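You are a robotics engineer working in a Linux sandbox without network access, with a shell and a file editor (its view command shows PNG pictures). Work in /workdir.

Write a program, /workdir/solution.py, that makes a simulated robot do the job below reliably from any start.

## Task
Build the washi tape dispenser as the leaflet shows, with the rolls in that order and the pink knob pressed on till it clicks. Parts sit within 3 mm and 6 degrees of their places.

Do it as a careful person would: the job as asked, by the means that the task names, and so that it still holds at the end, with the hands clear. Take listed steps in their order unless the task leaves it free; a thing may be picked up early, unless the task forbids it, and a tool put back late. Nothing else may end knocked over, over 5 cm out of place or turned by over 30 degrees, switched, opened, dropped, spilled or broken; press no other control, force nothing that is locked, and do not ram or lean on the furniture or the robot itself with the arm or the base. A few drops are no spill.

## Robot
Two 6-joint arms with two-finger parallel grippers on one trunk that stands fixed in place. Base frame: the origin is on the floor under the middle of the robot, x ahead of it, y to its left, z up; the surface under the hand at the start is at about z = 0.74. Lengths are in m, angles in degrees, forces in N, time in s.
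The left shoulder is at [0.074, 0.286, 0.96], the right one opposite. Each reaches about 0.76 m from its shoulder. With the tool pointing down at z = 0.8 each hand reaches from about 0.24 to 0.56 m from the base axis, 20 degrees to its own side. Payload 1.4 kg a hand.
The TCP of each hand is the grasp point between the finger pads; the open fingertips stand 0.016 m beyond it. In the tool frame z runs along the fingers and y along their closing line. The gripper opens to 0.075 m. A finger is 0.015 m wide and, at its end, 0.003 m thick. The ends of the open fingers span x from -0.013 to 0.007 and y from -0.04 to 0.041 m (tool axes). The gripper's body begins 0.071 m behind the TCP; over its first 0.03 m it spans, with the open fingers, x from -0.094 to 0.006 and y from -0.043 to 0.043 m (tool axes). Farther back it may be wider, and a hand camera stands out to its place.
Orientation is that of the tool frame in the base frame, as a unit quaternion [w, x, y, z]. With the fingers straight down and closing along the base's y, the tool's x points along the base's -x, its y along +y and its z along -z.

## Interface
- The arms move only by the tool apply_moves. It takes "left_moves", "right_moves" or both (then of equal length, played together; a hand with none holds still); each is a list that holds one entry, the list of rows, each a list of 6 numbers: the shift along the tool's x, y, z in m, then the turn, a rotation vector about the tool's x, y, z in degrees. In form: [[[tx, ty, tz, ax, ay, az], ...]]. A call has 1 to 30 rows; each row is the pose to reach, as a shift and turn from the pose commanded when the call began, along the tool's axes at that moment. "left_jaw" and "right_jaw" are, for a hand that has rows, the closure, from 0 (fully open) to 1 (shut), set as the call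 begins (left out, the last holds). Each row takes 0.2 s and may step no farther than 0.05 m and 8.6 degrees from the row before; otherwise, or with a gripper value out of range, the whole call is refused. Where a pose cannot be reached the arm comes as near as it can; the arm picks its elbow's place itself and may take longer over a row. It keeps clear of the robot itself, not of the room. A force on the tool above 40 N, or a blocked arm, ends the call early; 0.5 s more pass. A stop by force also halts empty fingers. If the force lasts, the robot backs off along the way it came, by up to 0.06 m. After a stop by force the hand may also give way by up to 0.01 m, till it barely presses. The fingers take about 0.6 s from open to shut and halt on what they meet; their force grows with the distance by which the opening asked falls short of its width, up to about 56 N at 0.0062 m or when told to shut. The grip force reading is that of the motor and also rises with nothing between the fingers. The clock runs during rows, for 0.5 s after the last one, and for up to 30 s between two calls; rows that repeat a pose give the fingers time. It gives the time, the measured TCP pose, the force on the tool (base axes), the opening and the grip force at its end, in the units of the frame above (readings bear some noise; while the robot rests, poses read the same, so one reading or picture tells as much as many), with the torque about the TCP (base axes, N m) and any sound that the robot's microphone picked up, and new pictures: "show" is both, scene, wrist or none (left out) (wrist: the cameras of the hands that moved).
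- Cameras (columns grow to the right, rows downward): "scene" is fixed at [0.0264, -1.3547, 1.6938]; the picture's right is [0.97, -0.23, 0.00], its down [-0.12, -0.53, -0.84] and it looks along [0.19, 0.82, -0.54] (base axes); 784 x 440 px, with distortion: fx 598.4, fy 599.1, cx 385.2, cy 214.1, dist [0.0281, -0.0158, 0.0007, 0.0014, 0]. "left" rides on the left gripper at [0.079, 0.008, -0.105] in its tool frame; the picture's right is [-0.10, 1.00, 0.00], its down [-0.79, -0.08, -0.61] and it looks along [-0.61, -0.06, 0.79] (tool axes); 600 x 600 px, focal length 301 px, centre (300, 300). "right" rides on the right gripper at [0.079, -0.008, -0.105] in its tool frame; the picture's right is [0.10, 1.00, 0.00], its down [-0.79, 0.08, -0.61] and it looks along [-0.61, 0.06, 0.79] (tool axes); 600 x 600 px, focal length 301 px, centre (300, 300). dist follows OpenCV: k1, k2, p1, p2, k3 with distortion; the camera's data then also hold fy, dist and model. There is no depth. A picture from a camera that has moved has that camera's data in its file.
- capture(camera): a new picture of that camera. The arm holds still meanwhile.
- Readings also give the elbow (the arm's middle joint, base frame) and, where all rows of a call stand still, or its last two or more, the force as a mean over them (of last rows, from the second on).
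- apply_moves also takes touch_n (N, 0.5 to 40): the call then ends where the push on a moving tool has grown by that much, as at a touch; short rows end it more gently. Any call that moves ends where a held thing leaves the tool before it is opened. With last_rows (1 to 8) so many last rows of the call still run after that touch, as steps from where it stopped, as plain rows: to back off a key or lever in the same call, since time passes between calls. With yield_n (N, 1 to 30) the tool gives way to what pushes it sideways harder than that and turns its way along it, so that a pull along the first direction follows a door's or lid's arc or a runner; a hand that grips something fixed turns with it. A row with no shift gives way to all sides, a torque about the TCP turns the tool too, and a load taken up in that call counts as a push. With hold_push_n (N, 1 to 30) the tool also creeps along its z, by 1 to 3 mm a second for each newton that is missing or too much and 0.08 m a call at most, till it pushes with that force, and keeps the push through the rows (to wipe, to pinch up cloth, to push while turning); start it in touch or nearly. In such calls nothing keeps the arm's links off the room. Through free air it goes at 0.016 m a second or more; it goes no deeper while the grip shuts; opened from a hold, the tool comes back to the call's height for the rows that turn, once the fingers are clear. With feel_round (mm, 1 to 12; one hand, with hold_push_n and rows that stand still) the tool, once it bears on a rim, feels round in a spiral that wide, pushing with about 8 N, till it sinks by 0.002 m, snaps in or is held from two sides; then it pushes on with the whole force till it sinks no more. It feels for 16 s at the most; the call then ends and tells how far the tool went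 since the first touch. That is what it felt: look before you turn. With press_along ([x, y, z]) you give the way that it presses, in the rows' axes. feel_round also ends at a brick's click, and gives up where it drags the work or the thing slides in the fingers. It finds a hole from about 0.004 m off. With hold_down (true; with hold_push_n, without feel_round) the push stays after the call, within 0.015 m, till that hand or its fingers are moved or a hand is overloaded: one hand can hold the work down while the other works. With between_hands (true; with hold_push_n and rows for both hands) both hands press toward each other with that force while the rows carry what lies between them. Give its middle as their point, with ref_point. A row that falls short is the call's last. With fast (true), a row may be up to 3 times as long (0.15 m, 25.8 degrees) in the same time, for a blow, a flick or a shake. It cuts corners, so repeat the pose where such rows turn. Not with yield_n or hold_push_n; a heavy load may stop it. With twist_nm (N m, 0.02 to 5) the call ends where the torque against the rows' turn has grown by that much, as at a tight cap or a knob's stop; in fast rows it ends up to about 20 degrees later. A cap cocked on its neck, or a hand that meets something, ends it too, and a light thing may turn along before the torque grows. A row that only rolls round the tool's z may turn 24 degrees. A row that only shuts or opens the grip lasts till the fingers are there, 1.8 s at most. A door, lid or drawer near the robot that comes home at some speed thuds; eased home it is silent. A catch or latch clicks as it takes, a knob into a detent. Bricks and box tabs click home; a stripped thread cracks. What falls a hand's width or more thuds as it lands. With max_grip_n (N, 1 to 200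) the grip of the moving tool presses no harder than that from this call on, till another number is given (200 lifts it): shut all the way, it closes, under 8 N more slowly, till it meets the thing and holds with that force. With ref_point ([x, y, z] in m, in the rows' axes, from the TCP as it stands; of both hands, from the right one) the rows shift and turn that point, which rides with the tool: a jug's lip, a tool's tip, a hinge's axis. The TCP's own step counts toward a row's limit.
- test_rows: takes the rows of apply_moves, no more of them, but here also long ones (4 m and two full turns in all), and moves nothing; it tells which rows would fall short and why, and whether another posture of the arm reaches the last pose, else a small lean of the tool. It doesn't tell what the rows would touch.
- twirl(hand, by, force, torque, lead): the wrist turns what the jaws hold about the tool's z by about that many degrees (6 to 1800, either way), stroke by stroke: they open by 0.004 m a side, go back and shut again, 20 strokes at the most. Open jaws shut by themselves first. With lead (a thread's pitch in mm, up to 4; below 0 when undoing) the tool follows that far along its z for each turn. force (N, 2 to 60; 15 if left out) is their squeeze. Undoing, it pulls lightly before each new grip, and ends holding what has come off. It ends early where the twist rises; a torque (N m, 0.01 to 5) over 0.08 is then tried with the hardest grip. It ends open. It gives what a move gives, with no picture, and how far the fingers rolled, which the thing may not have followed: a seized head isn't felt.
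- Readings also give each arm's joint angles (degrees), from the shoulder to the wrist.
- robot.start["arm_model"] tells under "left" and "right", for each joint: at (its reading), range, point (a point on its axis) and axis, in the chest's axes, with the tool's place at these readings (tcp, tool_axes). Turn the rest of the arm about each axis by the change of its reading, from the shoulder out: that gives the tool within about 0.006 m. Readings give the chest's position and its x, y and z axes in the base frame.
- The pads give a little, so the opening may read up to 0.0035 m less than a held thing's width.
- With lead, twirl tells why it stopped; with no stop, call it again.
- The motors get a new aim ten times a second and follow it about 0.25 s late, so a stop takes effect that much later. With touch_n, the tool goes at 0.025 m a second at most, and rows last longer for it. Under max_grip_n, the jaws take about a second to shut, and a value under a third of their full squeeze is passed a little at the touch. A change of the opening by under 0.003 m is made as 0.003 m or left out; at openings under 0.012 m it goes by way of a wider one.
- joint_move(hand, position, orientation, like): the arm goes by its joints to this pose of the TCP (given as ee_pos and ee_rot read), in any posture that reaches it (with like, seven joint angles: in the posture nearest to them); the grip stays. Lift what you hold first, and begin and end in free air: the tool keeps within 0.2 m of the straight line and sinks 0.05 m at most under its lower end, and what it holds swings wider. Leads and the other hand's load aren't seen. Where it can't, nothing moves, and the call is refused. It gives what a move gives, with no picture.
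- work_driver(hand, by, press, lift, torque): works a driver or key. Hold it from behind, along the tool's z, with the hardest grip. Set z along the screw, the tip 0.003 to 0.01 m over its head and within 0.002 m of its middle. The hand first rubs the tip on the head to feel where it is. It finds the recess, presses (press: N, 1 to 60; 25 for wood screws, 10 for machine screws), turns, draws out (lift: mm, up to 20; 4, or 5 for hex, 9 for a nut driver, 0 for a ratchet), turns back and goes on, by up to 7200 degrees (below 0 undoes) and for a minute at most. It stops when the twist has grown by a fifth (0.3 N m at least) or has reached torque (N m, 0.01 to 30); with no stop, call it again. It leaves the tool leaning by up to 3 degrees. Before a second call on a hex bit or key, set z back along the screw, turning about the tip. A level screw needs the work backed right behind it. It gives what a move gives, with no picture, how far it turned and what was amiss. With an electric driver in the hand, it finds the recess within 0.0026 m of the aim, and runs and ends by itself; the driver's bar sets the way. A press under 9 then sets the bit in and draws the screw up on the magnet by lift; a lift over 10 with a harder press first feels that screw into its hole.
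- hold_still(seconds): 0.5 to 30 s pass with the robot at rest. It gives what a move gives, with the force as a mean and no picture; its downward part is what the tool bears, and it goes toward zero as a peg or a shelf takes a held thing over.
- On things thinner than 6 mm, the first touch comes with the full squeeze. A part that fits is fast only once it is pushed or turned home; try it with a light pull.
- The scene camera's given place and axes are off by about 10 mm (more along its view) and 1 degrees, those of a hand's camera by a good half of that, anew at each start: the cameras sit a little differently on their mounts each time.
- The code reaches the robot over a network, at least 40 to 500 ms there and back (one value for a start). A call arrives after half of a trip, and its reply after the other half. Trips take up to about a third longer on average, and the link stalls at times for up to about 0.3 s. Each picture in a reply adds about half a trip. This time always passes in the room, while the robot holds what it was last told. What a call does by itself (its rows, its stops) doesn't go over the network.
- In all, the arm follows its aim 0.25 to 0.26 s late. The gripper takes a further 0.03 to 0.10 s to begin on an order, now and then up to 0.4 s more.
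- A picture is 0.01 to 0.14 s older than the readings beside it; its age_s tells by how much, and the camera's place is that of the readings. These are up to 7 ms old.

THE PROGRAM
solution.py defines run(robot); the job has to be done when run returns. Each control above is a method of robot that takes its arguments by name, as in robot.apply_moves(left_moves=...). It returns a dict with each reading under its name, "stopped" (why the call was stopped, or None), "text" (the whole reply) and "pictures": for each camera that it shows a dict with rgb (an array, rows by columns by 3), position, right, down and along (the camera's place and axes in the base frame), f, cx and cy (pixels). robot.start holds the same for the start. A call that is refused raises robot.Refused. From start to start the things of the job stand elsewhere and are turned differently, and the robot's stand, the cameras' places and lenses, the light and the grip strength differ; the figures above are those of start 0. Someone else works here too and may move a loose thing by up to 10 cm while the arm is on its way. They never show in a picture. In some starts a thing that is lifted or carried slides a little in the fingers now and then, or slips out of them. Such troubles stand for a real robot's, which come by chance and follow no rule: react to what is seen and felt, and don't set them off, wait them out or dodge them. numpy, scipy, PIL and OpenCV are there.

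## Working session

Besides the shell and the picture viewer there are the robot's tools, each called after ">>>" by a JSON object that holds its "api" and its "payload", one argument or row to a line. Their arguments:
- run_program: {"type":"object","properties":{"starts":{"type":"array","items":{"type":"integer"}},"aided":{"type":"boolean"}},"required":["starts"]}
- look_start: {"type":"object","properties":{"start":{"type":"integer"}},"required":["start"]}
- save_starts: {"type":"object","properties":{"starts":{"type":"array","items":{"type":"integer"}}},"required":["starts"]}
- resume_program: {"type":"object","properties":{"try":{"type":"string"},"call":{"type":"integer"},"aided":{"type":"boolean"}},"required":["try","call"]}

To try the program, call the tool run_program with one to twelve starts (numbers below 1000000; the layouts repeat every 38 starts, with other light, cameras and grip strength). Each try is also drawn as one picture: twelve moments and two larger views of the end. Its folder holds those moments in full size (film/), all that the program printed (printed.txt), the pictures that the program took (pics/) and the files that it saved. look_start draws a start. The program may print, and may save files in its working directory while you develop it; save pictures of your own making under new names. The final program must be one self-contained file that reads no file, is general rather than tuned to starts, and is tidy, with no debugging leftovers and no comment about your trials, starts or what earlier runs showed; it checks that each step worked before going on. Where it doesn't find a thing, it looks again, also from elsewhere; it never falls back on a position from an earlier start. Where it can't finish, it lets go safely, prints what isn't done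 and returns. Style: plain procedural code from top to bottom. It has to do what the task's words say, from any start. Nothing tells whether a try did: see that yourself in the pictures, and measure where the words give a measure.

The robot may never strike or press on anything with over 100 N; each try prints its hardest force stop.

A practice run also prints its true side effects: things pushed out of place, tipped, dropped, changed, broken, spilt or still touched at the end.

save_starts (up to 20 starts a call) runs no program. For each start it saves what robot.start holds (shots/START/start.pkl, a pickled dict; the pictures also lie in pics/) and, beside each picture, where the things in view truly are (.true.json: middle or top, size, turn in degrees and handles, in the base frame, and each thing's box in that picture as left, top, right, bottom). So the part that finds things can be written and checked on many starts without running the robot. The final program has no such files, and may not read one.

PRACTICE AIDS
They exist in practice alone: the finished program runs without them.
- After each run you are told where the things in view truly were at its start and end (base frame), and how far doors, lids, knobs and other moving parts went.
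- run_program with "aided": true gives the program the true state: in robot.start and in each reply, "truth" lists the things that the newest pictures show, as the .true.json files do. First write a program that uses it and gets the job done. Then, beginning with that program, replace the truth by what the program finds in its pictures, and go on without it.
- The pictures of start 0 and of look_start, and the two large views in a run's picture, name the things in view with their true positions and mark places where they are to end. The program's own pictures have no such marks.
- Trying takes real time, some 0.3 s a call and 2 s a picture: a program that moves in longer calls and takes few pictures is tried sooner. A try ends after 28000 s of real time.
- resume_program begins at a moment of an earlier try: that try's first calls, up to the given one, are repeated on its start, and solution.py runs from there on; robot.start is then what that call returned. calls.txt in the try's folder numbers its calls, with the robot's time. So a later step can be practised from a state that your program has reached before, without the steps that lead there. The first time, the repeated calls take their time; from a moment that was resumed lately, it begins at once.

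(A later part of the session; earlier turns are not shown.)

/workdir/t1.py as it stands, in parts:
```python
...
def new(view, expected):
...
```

View /workdir/v/m.jpg

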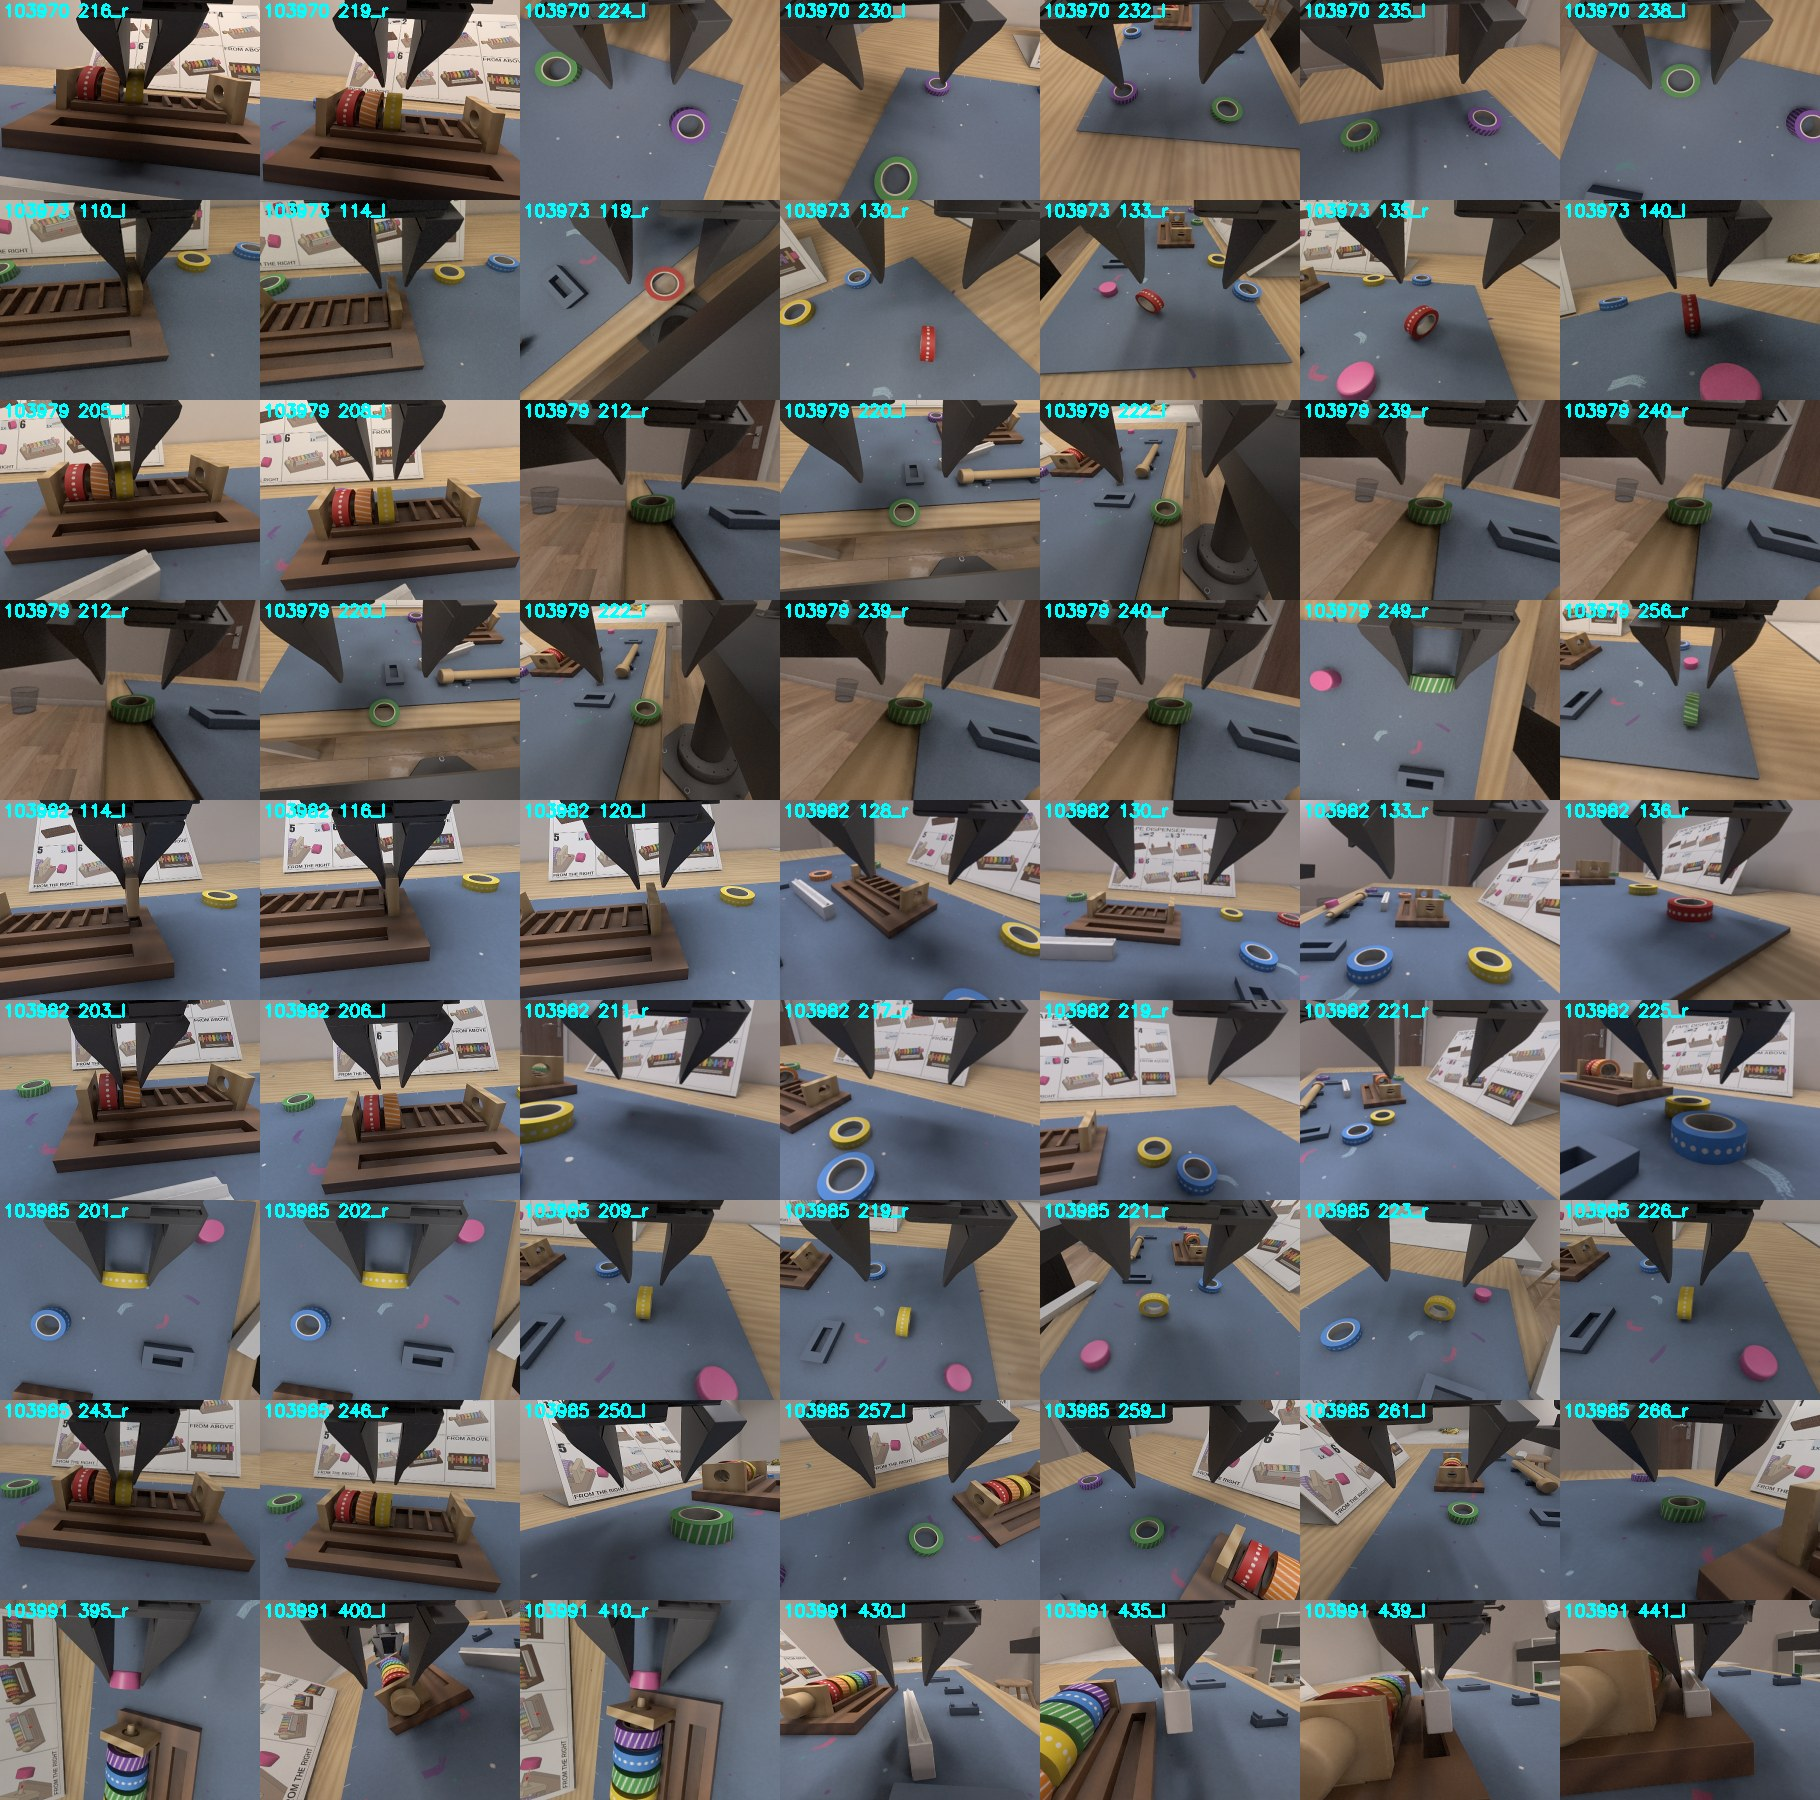

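View /workdir/v/m2.jpg

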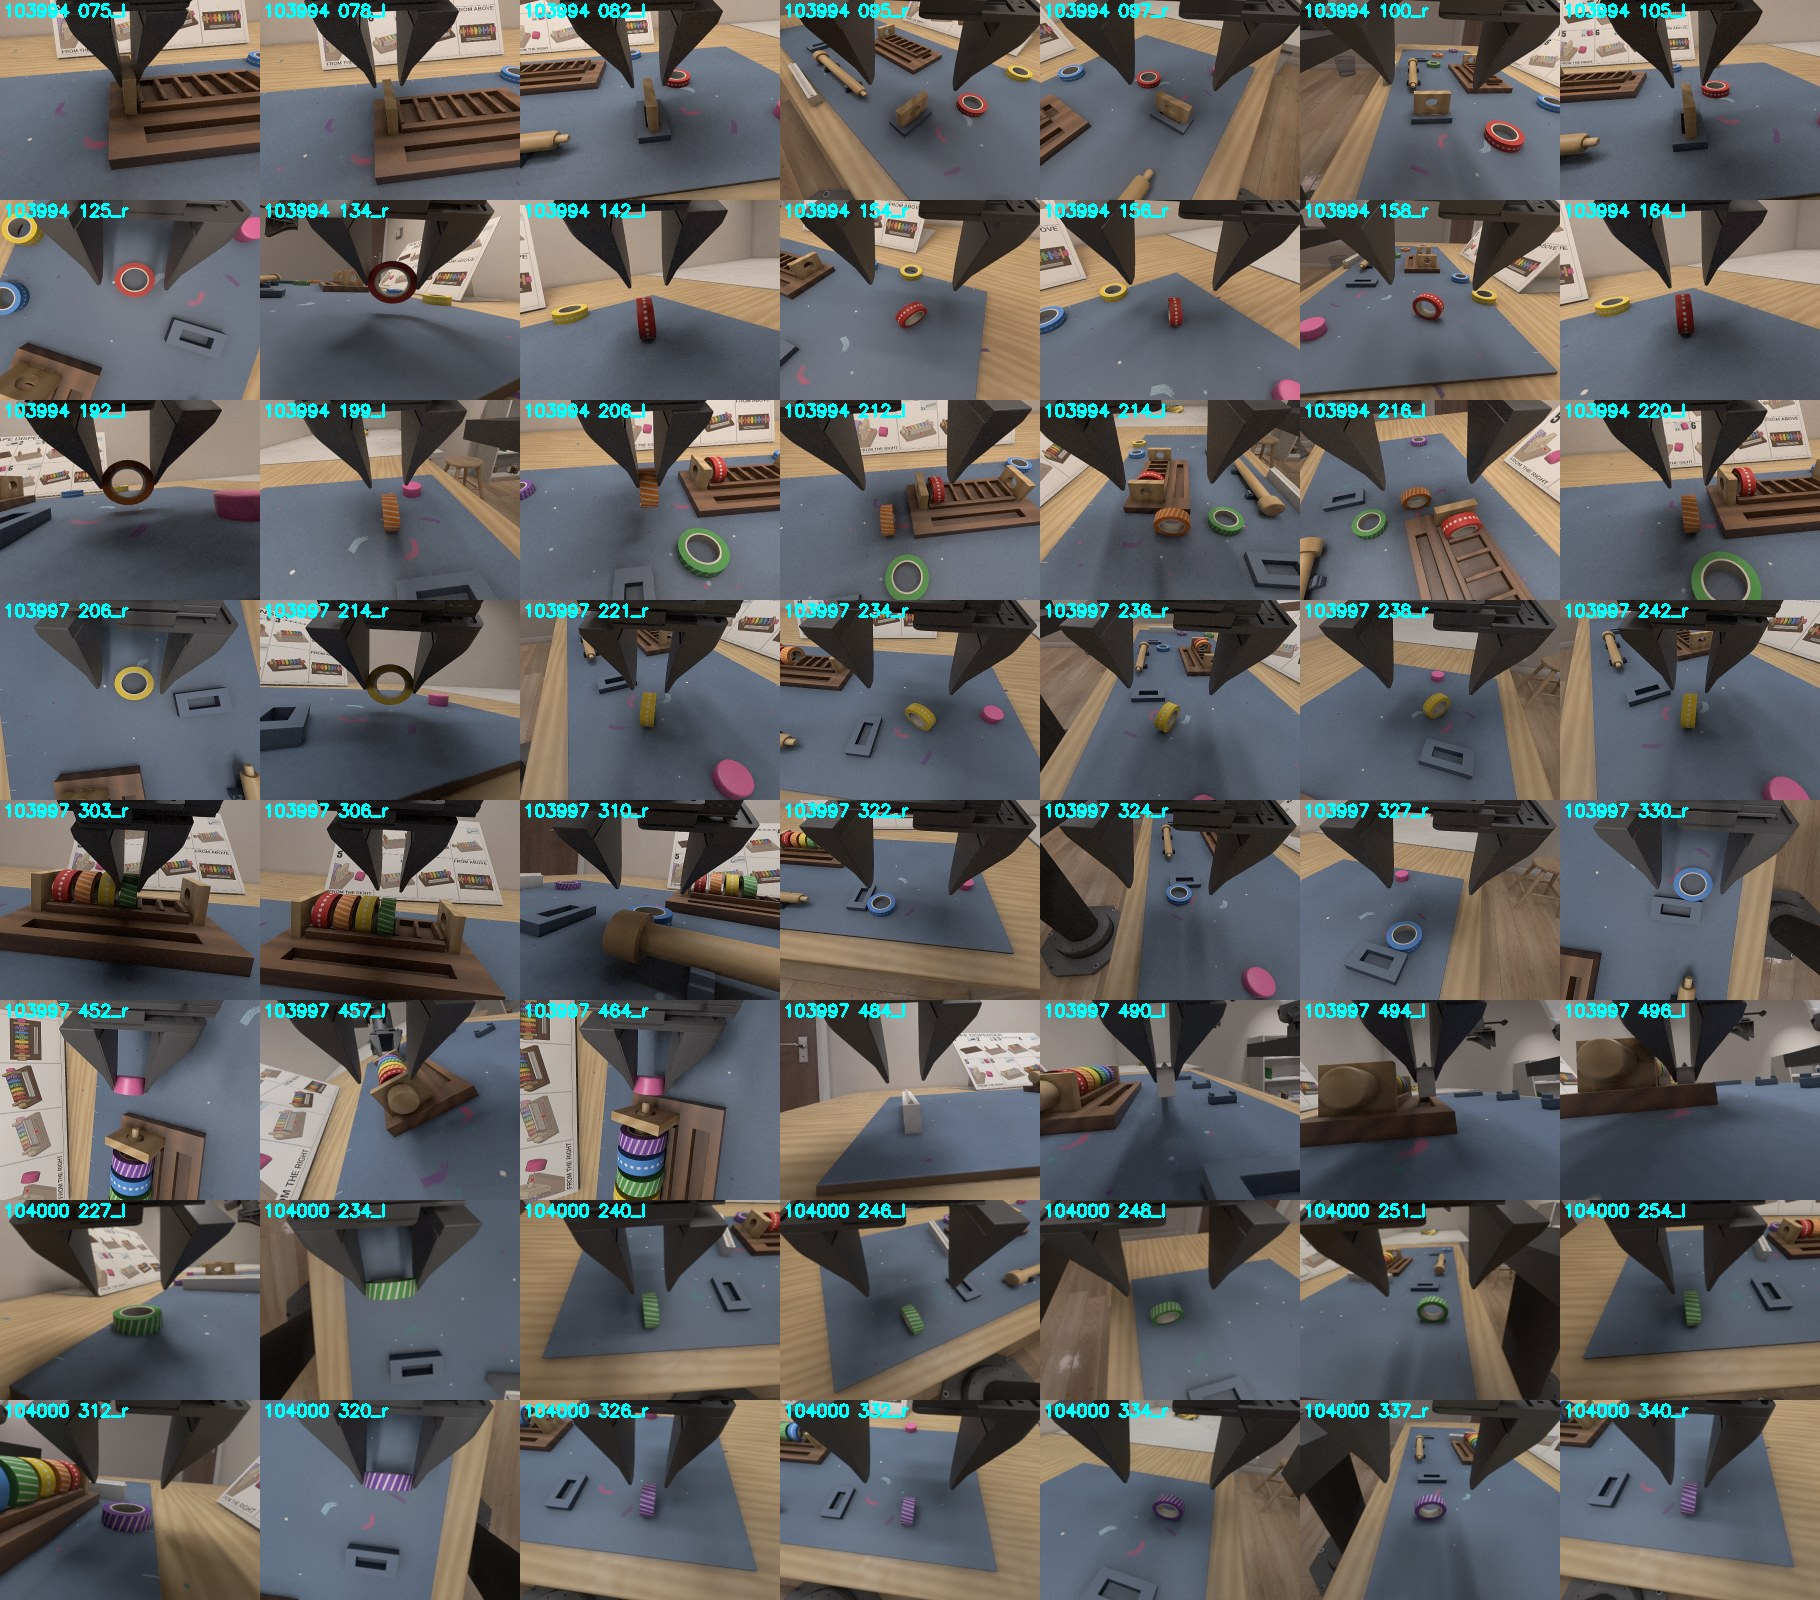

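>>> {"api": "run_program", "payload": {
  "starts": [117800,117803,117806,117809,117812,117813,117816,117819,117822,117825,117828,117831]
}}

```text
start 117800: the program ran to its end; ended at 969 s after 403 calls; force stops 0; side effects: none; picture: runs/076_start117800/film.png
truly, at the start (base frame, m): dispenser cheek middle [0.29, 0.2, 0.773], turned -90.0 degrees; dispenser cheek middle [0.29, -0.14, 0.773], turned -90.0 degrees; patterned roll middle [0.322, -0.294, 0.753], turned 170.0 degrees; patterned roll middle [0.538, 0.149, 0.753], turned 106.0 degrees; patterned roll middle [0.514, -0.215, 0.753], turned -54.0 degrees; patterned roll middle [0.483, 0.283, 0.753], turned -63.0 degrees; patterned roll middle [0.497, -0.133, 0.753], turned -130.0 degrees; patterned roll middle [0.325, 0.295, 0.753], turned 110.0 degrees; dowel middle [0.263, 0.031, 0.767], turned 0.0 degrees; tear bar middle [0.382, 0.202, 0.762], turned 88.0 degrees; end knob middle [0.208, 0.025, 0.753], turned 154.0 degrees; taping board middle [0.38, 0.03, 0.751], turned -90.0 degrees; dispenser base middle [0.426, 0.03, 0.76], turned -90.0 degrees
truly, at the end (base frame, m): dispenser cheek middle [0.441, 0.102, 0.777], turned -90.0 degrees; dispenser cheek middle [0.441, -0.044, 0.777], turned -90.0 degrees; patterned roll middle [0.44, 0.082, 0.784], turned -2.0 degrees; patterned roll middle [0.44, 0.062, 0.784], turned 0.0 degrees; patterned roll middle [0.441, 0.041, 0.784], turned 180.0 degrees; patterned roll middle [0.439, 0.02, 0.784], turned -180.0 degrees; patterned roll middle [0.441, -0.002, 0.784], turned 178.0 degrees; patterned roll middle [0.441, -0.022, 0.785], turned -1.0 degrees; dowel middle [0.441, 0.033, 0.783], turned -1.0 degrees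; tear bar middle [0.394, 0.029, 0.766], turned 90.0 degrees; end knob middle [0.44, -0.059, 0.783], turned 180.0 degrees

start 117803: the program ran to its end; ended at 1006 s after 482 calls; force stops 0; side effects: none; picture: runs/076_start117803/film.png
truly, at the start (base frame, m): dispenser cheek middle [0.39, 0.15, 0.773], turned -90.0 degrees; dispenser cheek middle [0.39, -0.19, 0.773], turned -90.0 degrees; patterned roll middle [0.627, -0.295, 0.753], turned -110.0 degrees; patterned roll middle [0.553, 0.132, 0.753], turned -96.0 degrees; patterned roll middle [0.448, -0.328, 0.753], turned -94.0 degrees; patterned roll middle [0.617, 0.205, 0.753], turned -177.0 degrees; patterned roll middle [0.466, -0.176, 0.753], turned -29.0 degrees; patterned roll middle [0.639, 0.091, 0.753], turned -7.0 degrees; dowel middle [0.363, -0.019, 0.767], turned 0.0 degrees; tear bar middle [0.535, -0.192, 0.762], turned -100.0 degrees; end knob middle [0.373, -0.325, 0.755], turned -177.0 degrees; taping board middle [0.48, -0.02, 0.751], turned -90.0 degrees; dispenser base middle [0.526, -0.02, 0.76], turned -90.0 degrees
truly, at the end (base frame, m): dispenser cheek middle [0.54, 0.052, 0.777], turned -92.0 degrees; dispenser cheek middle [0.536, -0.094, 0.777], turned -92.0 degrees; patterned roll middle [0.539, 0.032, 0.784], turned -2.0 degrees; patterned roll middle [0.538, 0.011, 0.784], turned -2.0 degrees; patterned roll middle [0.539, -0.011, 0.784], turned -3.0 degrees; patterned roll middle [0.538, -0.032, 0.784], turned -4.0 degrees; patterned roll middle [0.537, -0.053, 0.784], turned -2.0 degrees; patterned roll middle [0.537, -0.074, 0.784], turned 179.0 degrees; dowel middle [0.537, -0.017, 0.784], turned -2.0 degrees; tear bar middle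 [0.491, -0.02, 0.766], turned -92.0 degrees; end knob middle [0.535, -0.108, 0.783], turned -2.0 degrees

start 117806: the program ran to its end; ended at 996 s after 410 calls; force stops 0; side effects: none; picture: runs/076_start117806/film.png
truly, at the start (base frame, m): dispenser cheek middle [0.29, 0.15, 0.773], turned -90.0 degrees; dispenser cheek middle [0.29, -0.19, 0.773], turned -90.0 degrees; patterned roll middle [0.463, -0.35, 0.753], turned -159.0 degrees; patterned roll middle [0.496, 0.136, 0.753], turned -124.0 degrees; patterned roll middle [0.354, -0.262, 0.753], turned -111.0 degrees; patterned roll middle [0.502, 0.322, 0.753], turned -45.0 degrees; patterned roll middle [0.523, -0.154, 0.753], turned -111.0 degrees; patterned roll middle [0.241, 0.214, 0.753], turned -170.0 degrees; dowel middle [0.263, -0.019, 0.767], turned 0.0 degrees; tear bar middle [0.192, 0.006, 0.747], turned -91.0 degrees; end knob middle [0.235, -0.181, 0.755], turned -90.0 degrees; taping board middle [0.38, -0.02, 0.751], turned -90.0 degrees; dispenser base middle [0.426, -0.02, 0.76], turned -90.0 degrees
truly, at the end (base frame, m): dispenser cheek middle [0.44, 0.053, 0.777], turned -90.0 degrees; dispenser cheek middle [0.44, -0.093, 0.777], turned -90.0 degrees; patterned roll middle [0.44, 0.032, 0.785], turned -1.0 degrees; patterned roll middle [0.441, 0.011, 0.785], turned -1.0 degrees; patterned roll middle [0.441, -0.01, 0.784], turned -1.0 degrees; patterned roll middle [0.441, -0.031, 0.784], turned -2.0 degrees; patterned roll middle [0.441, -0.052, 0.784], turned 179.0 degrees; patterned roll middle [0.441, -0.072, 0.784], turned 0.0 degrees; dowel middle [0.439, -0.015, 0.783], turned 0.0 degrees; tear bar middle [0.393, -0.02, 0.766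], turned 90.0 degrees; end knob middle [0.439, -0.107, 0.783], turned 0.0 degrees

start 117809: the program ran to its end; ended at 956 s after 410 calls; force stops 0; side effects: none; picture: runs/076_start117809/film.png
truly, at the start (base frame, m): dispenser cheek middle [0.39, 0.15, 0.773], turned -90.0 degrees; dispenser cheek middle [0.39, -0.19, 0.773], turned -90.0 degrees; patterned roll middle [0.628, 0.0, 0.753], turned -37.0 degrees; patterned roll middle [0.519, 0.226, 0.753], turned 169.0 degrees; patterned roll middle [0.494, -0.299, 0.753], turned 117.0 degrees; patterned roll middle [0.514, 0.316, 0.753], turned -9.0 degrees; patterned roll middle [0.307, 0.045, 0.752], turned 96.0 degrees; patterned roll middle [0.357, 0.233, 0.753], turned 5.0 degrees; dowel middle [0.363, -0.019, 0.767], turned 0.0 degrees; tear bar middle [0.35, -0.15, 0.762], turned -168.0 degrees; end knob middle [0.619, -0.206, 0.755], turned -24.0 degrees; taping board middle [0.48, -0.02, 0.751], turned -90.0 degrees; dispenser base middle [0.526, -0.02, 0.76], turned -90.0 degrees
truly, at the end (base frame, m): dispenser cheek middle [0.54, 0.053, 0.777], turned -90.0 degrees; dispenser cheek middle [0.54, -0.093, 0.777], turned -90.0 degrees; patterned roll middle [0.54, 0.032, 0.784], turned -1.0 degrees; patterned roll middle [0.54, 0.011, 0.784], turned 178.0 degrees; patterned roll middle [0.539, -0.009, 0.784], turned -1.0 degrees; patterned roll middle [0.541, -0.031, 0.784], turned 178.0 degrees; patterned roll middle [0.539, -0.051, 0.784], turned 0.0 degrees; patterned roll middle [0.54, -0.072, 0.784], turned -180.0 degrees; dowel middle [0.539, -0.017, 0.784], turned 0.0 degrees; tear bar middle [0.493, -0.02, 0.766], turned -90.0 degrees; end knob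 middle [0.539, -0.108, 0.783], turned -180.0 degrees

start 117812: the program ran to its end; ended at 830 s after 375 calls; force stops 0; side effects: none; picture: runs/076_start117812/film.png
truly, at the start (base frame, m): dispenser cheek middle [0.34, 0.15, 0.773], turned -90.0 degrees; dispenser cheek middle [0.34, -0.19, 0.773], turned -90.0 degrees; patterned roll middle [0.539, -0.193, 0.753], turned -154.0 degrees; patterned roll middle [0.274, 0.221, 0.753], turned 13.0 degrees; patterned roll middle [0.479, -0.265, 0.753], turned 158.0 degrees; patterned roll middle [0.507, 0.229, 0.753], turned 122.0 degrees; patterned roll middle [0.4, -0.359, 0.753], turned -177.0 degrees; patterned roll middle [0.375, 0.032, 0.753], turned -76.0 degrees; dowel middle [0.313, -0.019, 0.767], turned 0.0 degrees; tear bar middle [0.304, 0.108, 0.762], turned -9.0 degrees; end knob middle [0.587, -0.089, 0.755], turned 26.0 degrees; taping board middle [0.43, -0.02, 0.751], turned -90.0 degrees; dispenser base middle [0.476, -0.02, 0.76], turned -90.0 degrees
truly, at the end (base frame, m): dispenser cheek middle [0.491, 0.052, 0.777], turned -90.0 degrees; dispenser cheek middle [0.491, -0.094, 0.777], turned -90.0 degrees; patterned roll middle [0.491, 0.032, 0.784], turned 179.0 degrees; patterned roll middle [0.49, 0.011, 0.784], turned 178.0 degrees; patterned roll middle [0.491, -0.009, 0.785], turned 0.0 degrees; patterned roll middle [0.491, -0.031, 0.784], turned 179.0 degrees; patterned roll middle [0.492, -0.052, 0.784], turned 0.0 degrees; patterned roll middle [0.49, -0.073, 0.784], turned -179.0 degrees; dowel middle [0.492, -0.017, 0.784], turned 180.0 degrees; tear bar middle [0.444, -0.02, 0.766], turned 90.0 degrees; end knob middle [0.491, -0.109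, 0.783], turned 180.0 degrees

start 117813: the program ran to its end; ended at 737 s after 367 calls; force stops 0; side effects: none; picture: runs/076_start117813/film.png
truly, at the start (base frame, m): dispenser cheek middle [0.29, 0.15, 0.773], turned -90.0 degrees; dispenser cheek middle [0.29, -0.19, 0.773], turned -90.0 degrees; patterned roll middle [0.378, -0.169, 0.753], turned 59.0 degrees; patterned roll middle [0.418, 0.285, 0.753], turned -174.0 degrees; patterned roll middle [0.368, -0.265, 0.753], turned -103.0 degrees; patterned roll middle [0.272, 0.284, 0.753], turned 168.0 degrees; patterned roll middle [0.231, -0.235, 0.753], turned 83.0 degrees; patterned roll middle [0.537, 0.16, 0.753], turned 114.0 degrees; dowel middle [0.263, -0.019, 0.767], turned 0.0 degrees; tear bar middle [0.533, -0.292, 0.762], turned 16.0 degrees; end knob middle [0.342, -0.363, 0.755], turned 144.0 degrees; taping board middle [0.38, -0.02, 0.751], turned -90.0 degrees; dispenser base middle [0.426, -0.02, 0.76], turned -90.0 degrees
truly, at the end (base frame, m): dispenser cheek middle [0.441, 0.053, 0.777], turned -90.0 degrees; dispenser cheek middle [0.44, -0.093, 0.777], turned -90.0 degrees; patterned roll middle [0.439, 0.033, 0.784], turned 0.0 degrees; patterned roll middle [0.441, 0.011, 0.784], turned -2.0 degrees; patterned roll middle [0.441, -0.01, 0.784], turned 0.0 degrees; patterned roll middle [0.441, -0.031, 0.784], turned -1.0 degrees; patterned roll middle [0.441, -0.052, 0.784], turned 0.0 degrees; patterned roll middle [0.441, -0.073, 0.784], turned 0.0 degrees; dowel middle [0.44, -0.016, 0.783], turned 0.0 degrees; tear bar middle [0.393, -0.02, 0.766], turned 90.0 degrees; end knob middle [0.439, -0.107, 0.783], turned 0.0 degrees

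start 117816: the program ran to its end; ended at 863 s after 389 calls; force stops 0; side effects: none; picture: runs/076_start117816/film.png
truly, at the start (base frame, m): dispenser cheek middle [0.39, 0.2, 0.773], turned -90.0 degrees; dispenser cheek middle [0.39, -0.14, 0.773], turned -90.0 degrees; patterned roll middle [0.554, -0.188, 0.753], turned -177.0 degrees; patterned roll middle [0.415, 0.342, 0.753], turned -27.0 degrees; patterned roll middle [0.337, -0.313, 0.753], turned 160.0 degrees; patterned roll middle [0.625, -0.061, 0.753], turned -3.0 degrees; patterned roll middle [0.466, -0.246, 0.753], turned -151.0 degrees; patterned roll middle [0.513, 0.334, 0.753], turned 137.0 degrees; dowel middle [0.363, 0.031, 0.767], turned 0.0 degrees; tear bar middle [0.423, 0.085, 0.762], turned -105.0 degrees; end knob middle [0.336, -0.186, 0.755], turned 167.0 degrees; taping board middle [0.48, 0.03, 0.751], turned -90.0 degrees; dispenser base middle [0.526, 0.03, 0.76], turned -90.0 degrees
truly, at the end (base frame, m): dispenser cheek middle [0.541, 0.103, 0.777], turned -90.0 degrees; dispenser cheek middle [0.54, -0.043, 0.777], turned -90.0 degrees; patterned roll middle [0.541, 0.083, 0.784], turned -1.0 degrees; patterned roll middle [0.541, 0.062, 0.784], turned -1.0 degrees; patterned roll middle [0.541, 0.04, 0.784], turned -1.0 degrees; patterned roll middle [0.541, 0.02, 0.784], turned -180.0 degrees; patterned roll middle [0.541, -0.002, 0.784], turned 0.0 degrees; patterned roll middle [0.541, -0.023, 0.784], turned 180.0 degrees; dowel middle [0.539, 0.034, 0.783], turned 0.0 degrees; tear bar middle [0.493, 0.03, 0.766], turned -90.0 degrees; end knob middle [0.539, -0.058, 0.783], turned 0.0 degrees

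start 117819: the program ran to its end; ended at 947 s after 401 calls; force stops 0; side effects: none; picture: runs/076_start117819/film.png
truly, at the start (base frame, m): dispenser cheek middle [0.34, 0.25, 0.773], turned -90.0 degrees; dispenser cheek middle [0.34, -0.09, 0.773], turned -90.0 degrees; patterned roll middle [0.255, -0.226, 0.752], turned -62.0 degrees; patterned roll middle [0.361, 0.304, 0.753], turned -85.0 degrees; patterned roll middle [0.439, -0.217, 0.753], turned -5.0 degrees; patterned roll middle [0.442, 0.215, 0.753], turned -104.0 degrees; patterned roll middle [0.547, -0.067, 0.753], turned 104.0 degrees; patterned roll middle [0.368, 0.422, 0.753], turned -151.0 degrees; dowel middle [0.313, 0.081, 0.767], turned 0.0 degrees; tear bar middle [0.235, 0.227, 0.747], turned 96.0 degrees; end knob middle [0.429, -0.043, 0.755], turned 3.0 degrees; taping board middle [0.43, 0.08, 0.751], turned -90.0 degrees; dispenser base middle [0.476, 0.08, 0.76], turned -90.0 degrees; tape dispenser leaflet middle [0.713, 0.065, 0.873], turned -89.0 degrees
truly, at the end (base frame, m): dispenser cheek middle [0.491, 0.153, 0.777], turned -90.0 degrees; dispenser cheek middle [0.491, 0.007, 0.777], turned -90.0 degrees; patterned roll middle [0.491, 0.133, 0.784], turned 0.0 degrees; patterned roll middle [0.49, 0.112, 0.784], turned 180.0 degrees; patterned roll middle [0.49, 0.09, 0.784], turned 179.0 degrees; patterned roll middle [0.491, 0.069, 0.784], turned 179.0 degrees; patterned roll middle [0.489, 0.049, 0.784], turned 0.0 degrees; patterned roll middle [0.49, 0.028, 0.784], turned 180.0 degrees; dowel middle [0.49, 0.085, 0.784], turned 0.0 degrees; tear bar middle [0.444, 0.08, 0.766], turned -90.0 degrees; end knob middle [0.49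, -0.007, 0.783], turned 180.0 degrees

start 117822: the program ran to its end; ended at 817 s after 393 calls; force stops 0; side effects: none; picture: runs/076_start117822/film.png
truly, at the start (base frame, m): dispenser cheek middle [0.34, 0.2, 0.773], turned -90.0 degrees; dispenser cheek middle [0.34, -0.14, 0.773], turned -90.0 degrees; patterned roll middle [0.538, -0.121, 0.753], turned -107.0 degrees; patterned roll middle [0.349, 0.328, 0.753], turned 115.0 degrees; patterned roll middle [0.428, -0.31, 0.753], turned 112.0 degrees; patterned roll middle [0.581, 0.157, 0.753], turned -101.0 degrees; patterned roll middle [0.36, -0.198, 0.753], turned -17.0 degrees; patterned roll middle [0.269, 0.185, 0.753], turned 42.0 degrees; dowel middle [0.313, 0.031, 0.767], turned 0.0 degrees; tear bar middle [0.4, 0.112, 0.762], turned 93.0 degrees; end knob middle [0.302, -0.287, 0.755], turned -107.0 degrees; taping board middle [0.43, 0.03, 0.751], turned -90.0 degrees; dispenser base middle [0.476, 0.03, 0.76], turned -90.0 degrees
truly, at the end (base frame, m): dispenser cheek middle [0.491, 0.102, 0.777], turned -90.0 degrees; dispenser cheek middle [0.491, -0.044, 0.777], turned -90.0 degrees; patterned roll middle [0.489, 0.083, 0.784], turned -1.0 degrees; patterned roll middle [0.49, 0.062, 0.784], turned 0.0 degrees; patterned roll middle [0.489, 0.04, 0.785], turned -1.0 degrees; patterned roll middle [0.491, 0.019, 0.784], turned 0.0 degrees; patterned roll middle [0.49, -0.002, 0.784], turned -1.0 degrees; patterned roll middle [0.49, -0.022, 0.784], turned -179.0 degrees; dowel middle [0.491, 0.033, 0.784], turned 0.0 degrees; tear bar middle [0.443, 0.03, 0.766], turned 90.0 degrees; end knob middle [0.492, -0.059, 0.783], turned 0.0 degrees

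start 117825: the program ran to its end; ended at 795 s after 388 calls; force stops 0; side effects: none; picture: runs/076_start117825/film.png
truly, at the start (base frame, m): dispenser cheek middle [0.44, 0.1, 0.773], turned -90.0 degrees; dispenser cheek middle [0.44, -0.24, 0.773], turned -90.0 degrees; patterned roll middle [0.675, -0.17, 0.753], turned 119.0 degrees; patterned roll middle [0.399, 0.198, 0.753], turned -102.0 degrees; patterned roll middle [0.487, -0.386, 0.753], turned -130.0 degrees; patterned roll middle [0.443, 0.279, 0.753], turned -8.0 degrees; patterned roll middle [0.633, -0.326, 0.753], turned -4.0 degrees; patterned roll middle [0.601, 0.242, 0.753], turned -125.0 degrees; dowel middle [0.413, -0.069, 0.767], turned 0.0 degrees; tear bar middle [0.517, 0.111, 0.762], turned 119.0 degrees; end knob middle [0.513, -0.264, 0.755], turned -76.0 degrees; taping board middle [0.53, -0.07, 0.751], turned -90.0 degrees; dispenser base middle [0.576, -0.07, 0.76], turned -90.0 degrees
truly, at the end (base frame, m): dispenser cheek middle [0.591, 0.003, 0.777], turned -90.0 degrees; dispenser cheek middle [0.591, -0.143, 0.777], turned -90.0 degrees; patterned roll middle [0.591, -0.018, 0.784], turned 0.0 degrees; patterned roll middle [0.591, -0.039, 0.784], turned 178.0 degrees; patterned roll middle [0.59, -0.06, 0.784], turned 178.0 degrees; patterned roll middle [0.59, -0.081, 0.784], turned 179.0 degrees; patterned roll middle [0.59, -0.102, 0.784], turned -1.0 degrees; patterned roll middle [0.591, -0.123, 0.785], turned 2.0 degrees; dowel middle [0.591, -0.067, 0.783], turned 0.0 degrees; tear bar middle [0.544, -0.07, 0.766], turned 90.0 degrees; end knob middle [0.591, -0.158, 0.783], turned 180.0 degrees

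start 117828: the program ran to its end; ended at 965 s after 472 calls; force stops 0; side effects: none; picture: runs/076_start117828/film.png
truly, at the start (base frame, m): dispenser cheek middle [0.29, 0.25, 0.773], turned -90.0 degrees; dispenser cheek middle [0.29, -0.09, 0.773], turned -90.0 degrees; patterned roll middle [0.52, -0.176, 0.753], turned -147.0 degrees; patterned roll middle [0.436, 0.42, 0.753], turned -173.0 degrees; patterned roll middle [0.321, -0.21, 0.753], turned -151.0 degrees; patterned roll middle [0.322, 0.336, 0.753], turned 13.0 degrees; patterned roll middle [0.317, 0.101, 0.753], turned -175.0 degrees; patterned roll middle [0.338, 0.431, 0.753], turned -27.0 degrees; dowel middle [0.263, 0.081, 0.767], turned 0.0 degrees; tear bar middle [0.217, -0.186, 0.762], turned 65.0 degrees; end knob middle [0.221, -0.067, 0.755], turned 75.0 degrees; taping board middle [0.38, 0.08, 0.751], turned -90.0 degrees; dispenser base middle [0.426, 0.08, 0.76], turned -90.0 degrees; tape dispenser leaflet middle [0.698, 0.026, 0.873], turned -90.0 degrees
truly, at the end (base frame, m): dispenser cheek middle [0.44, 0.154, 0.777], turned -90.0 degrees; dispenser cheek middle [0.441, 0.008, 0.777], turned -90.0 degrees; patterned roll middle [0.44, 0.133, 0.784], turned -2.0 degrees; patterned roll middle [0.439, 0.112, 0.784], turned 0.0 degrees; patterned roll middle [0.441, 0.091, 0.784], turned -1.0 degrees; patterned roll middle [0.441, 0.07, 0.784], turned 0.0 degrees; patterned roll middle [0.441, 0.048, 0.784], turned 0.0 degrees; patterned roll middle [0.44, 0.028, 0.784], turned -179.0 degrees; dowel middle [0.44, 0.085, 0.783], turned 0.0 degrees; tear bar middle [0.394, 0.08, 0.766], turned 90.0 degrees; end knob middle [0.44,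 -0.007, 0.783], turned -180.0 degrees

start 117831: the program ran to its end; ended at 792 s after 385 calls; force stops 0; side effects: none; picture: runs/076_start117831/film.png
truly, at the start (base frame, m): dispenser cheek middle [0.34, 0.1, 0.773], turned -90.0 degrees; dispenser cheek middle [0.34, -0.24, 0.773], turned -90.0 degrees; patterned roll middle [0.407, -0.299, 0.753], turned -154.0 degrees; patterned roll middle [0.376, -0.008, 0.753], turned 58.0 degrees; patterned roll middle [0.435, -0.402, 0.753], turned 69.0 degrees; patterned roll middle [0.409, 0.093, 0.753], turned 176.0 degrees; patterned roll middle [0.255, -0.338, 0.752], turned -103.0 degrees; patterned roll middle [0.347, 0.276, 0.753], turned -73.0 degrees; dowel middle [0.313, -0.069, 0.767], turned 0.0 degrees; tear bar middle [0.582, -0.091, 0.762], turned 87.0 degrees; end knob middle [0.549, -0.242, 0.755], turned 3.0 degrees; taping board middle [0.43, -0.07, 0.751], turned -90.0 degrees; dispenser base middle [0.476, -0.07, 0.76], turned -90.0 degrees
truly, at the end (base frame, m): dispenser cheek middle [0.49, 0.003, 0.777], turned -90.0 degrees; dispenser cheek middle [0.49, -0.143, 0.777], turned -90.0 degrees; patterned roll middle [0.49, -0.018, 0.784], turned 0.0 degrees; patterned roll middle [0.49, -0.038, 0.784], turned 1.0 degrees; patterned roll middle [0.489, -0.059, 0.784], turned 1.0 degrees; patterned roll middle [0.49, -0.08, 0.784], turned 2.0 degrees; patterned roll middle [0.491, -0.101, 0.784], turned 179.0 degrees; patterned roll middle [0.491, -0.123, 0.784], turned -180.0 degrees; dowel middle [0.491, -0.065, 0.784], turned -180.0 degrees; tear bar middle [0.443, -0.07, 0.766], turned -90.0 degrees; end knob middle [0.491, -0.157, 0.784], turned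 -180.0 degrees
```

```bash
cd /workdir && cmp solution.py final_1540.py && echo same && wc -l solution.py && ls -d runs/076_* && ls $(ls -d runs/076_* | head -1) && ls $(ls -d runs/076_* | head -1)/film
```

```text
same
1958 solution.py
runs/076_start117800
runs/076_start117803
runs/076_start117806
runs/076_start117809
runs/076_start117812
runs/076_start117813
runs/076_start117816
runs/076_start117819
runs/076_start117822
runs/076_start117825
runs/076_start117828
runs/076_start117831
calls.txt
film
film.png
pics
printed.txt
solution.py
00_0s.png
01_37s.png
02_67s.png
03_112s.png
04_184s.png
05_231s.png
06_324s.png
07_400s.png
08_562s.png
09_782s.png
10_870s.png
11_969s.png
```

```bash
cd /workdir && for d in runs/075_* runs/076_*; do [ -d "$d" ] && echo "$d joint_moves=$(grep -c joint_move $d/calls.txt) calls=$(wc -l < $d/calls.txt) printed=$(wc -c < $d/printed.txt)"; done; grep -n -E "open\(|pickle|np\.load|imwrite|imread|truth|\.save" solution.py
```

```text
runs/075_start103970 joint_moves=7 calls=400 printed=0
runs/075_start103973 joint_moves=7 calls=374 printed=0
runs/075_start103976 joint_moves=5 calls=397 printed=0
runs/075_start103979 joint_moves=10 calls=420 printed=0
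runs/075_start103982 joint_moves=9 calls=443 printed=0
runs/075_start103985 joint_moves=10 calls=445 printed=0
runs/075_start103988 joint_moves=5 calls=383 printed=0
runs/075_start103991 joint_moves=7 calls=399 printed=0
runs/075_start103994 joint_moves=11 calls=411 printed=0
runs/075_start103997 joint_moves=11 calls=453 printed=0
runs/075_start104000 joint_moves=9 calls=411 printed=0
runs/075_start104003 joint_moves=5 calls=372 printed=0
runs/076_start117800 joint_moves=5 calls=403 printed=0
runs/076_start117803 joint_moves=11 calls=482 printed=0
runs/076_start117806 joint_moves=5 calls=410 printed=0
runs/076_start117809 joint_moves=9 calls=410 printed=0
runs/076_start117812 joint_moves=5 calls=375 printed=0
runs/076_start117813 joint_moves=5 calls=367 printed=0
runs/076_start117816 joint_moves=5 calls=389 printed=0
runs/076_start117819 joint_moves=7 calls=401 printed=0
runs/076_start117822 joint_moves=9 calls=393 printed=0
runs/076_start117825 joint_moves=7 calls=388 printed=0
runs/076_start117828 joint_moves=12 calls=472 printed=0
runs/076_start117831 joint_moves=7 calls=385 printed=0
```

```bash
cd /workdir && python3 -c "
from PIL import Image, ImageDraw
import glob
ds=sorted(glob.glob('runs/076_start*'))
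ims=[]
for d in ds:
    f=sorted(glob.glob(d+'/film/*.png'))[-1]
    im=Image.open(f).convert('RGB')
    print(d,f,im.size)
    im=im.resize((520,int(520*im.size[1]/im.size[0])))
    ImageDraw.Draw(im).text((5,5),d[-6:],fill=(255,255,0))
    ims.append(im)
w,h=ims[0].size
S=Image.new('RGB',(w*3,h*4))
for i,im in enumerate(ims): S.paste(im,((i%3)*w,(i//3)*h))
S.save('/tmp/end076.png')
"
```

```text
runs/076_start117800 runs/076_start117800/film/11_969s.png (640, 400)
runs/076_start117803 runs/076_start117803/film/11_1006s.png (640, 400)
runs/076_start117806 runs/076_start117806/film/11_996s.png (640, 400)
runs/076_start117809 runs/076_start117809/film/11_956s.png (640, 400)
runs/076_start117812 runs/076_start117812/film/11_830s.png (640, 400)
runs/076_start117813 runs/076_start117813/film/11_737s.png (640, 400)
runs/076_start117816 runs/076_start117816/film/11_863s.png (640, 400)
runs/076_start117819 runs/076_start117819/film/11_947s.png (640, 400)
runs/076_start117822 runs/076_start117822/film/11_817s.png (640, 400)
runs/076_start117825 runs/076_start117825/film/11_795s.png (640, 400)
runs/076_start117828 runs/076_start117828/film/11_965s.png (640, 400)
runs/076_start117831 runs/076_start117831/film/11_792s.png (640, 400)
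```

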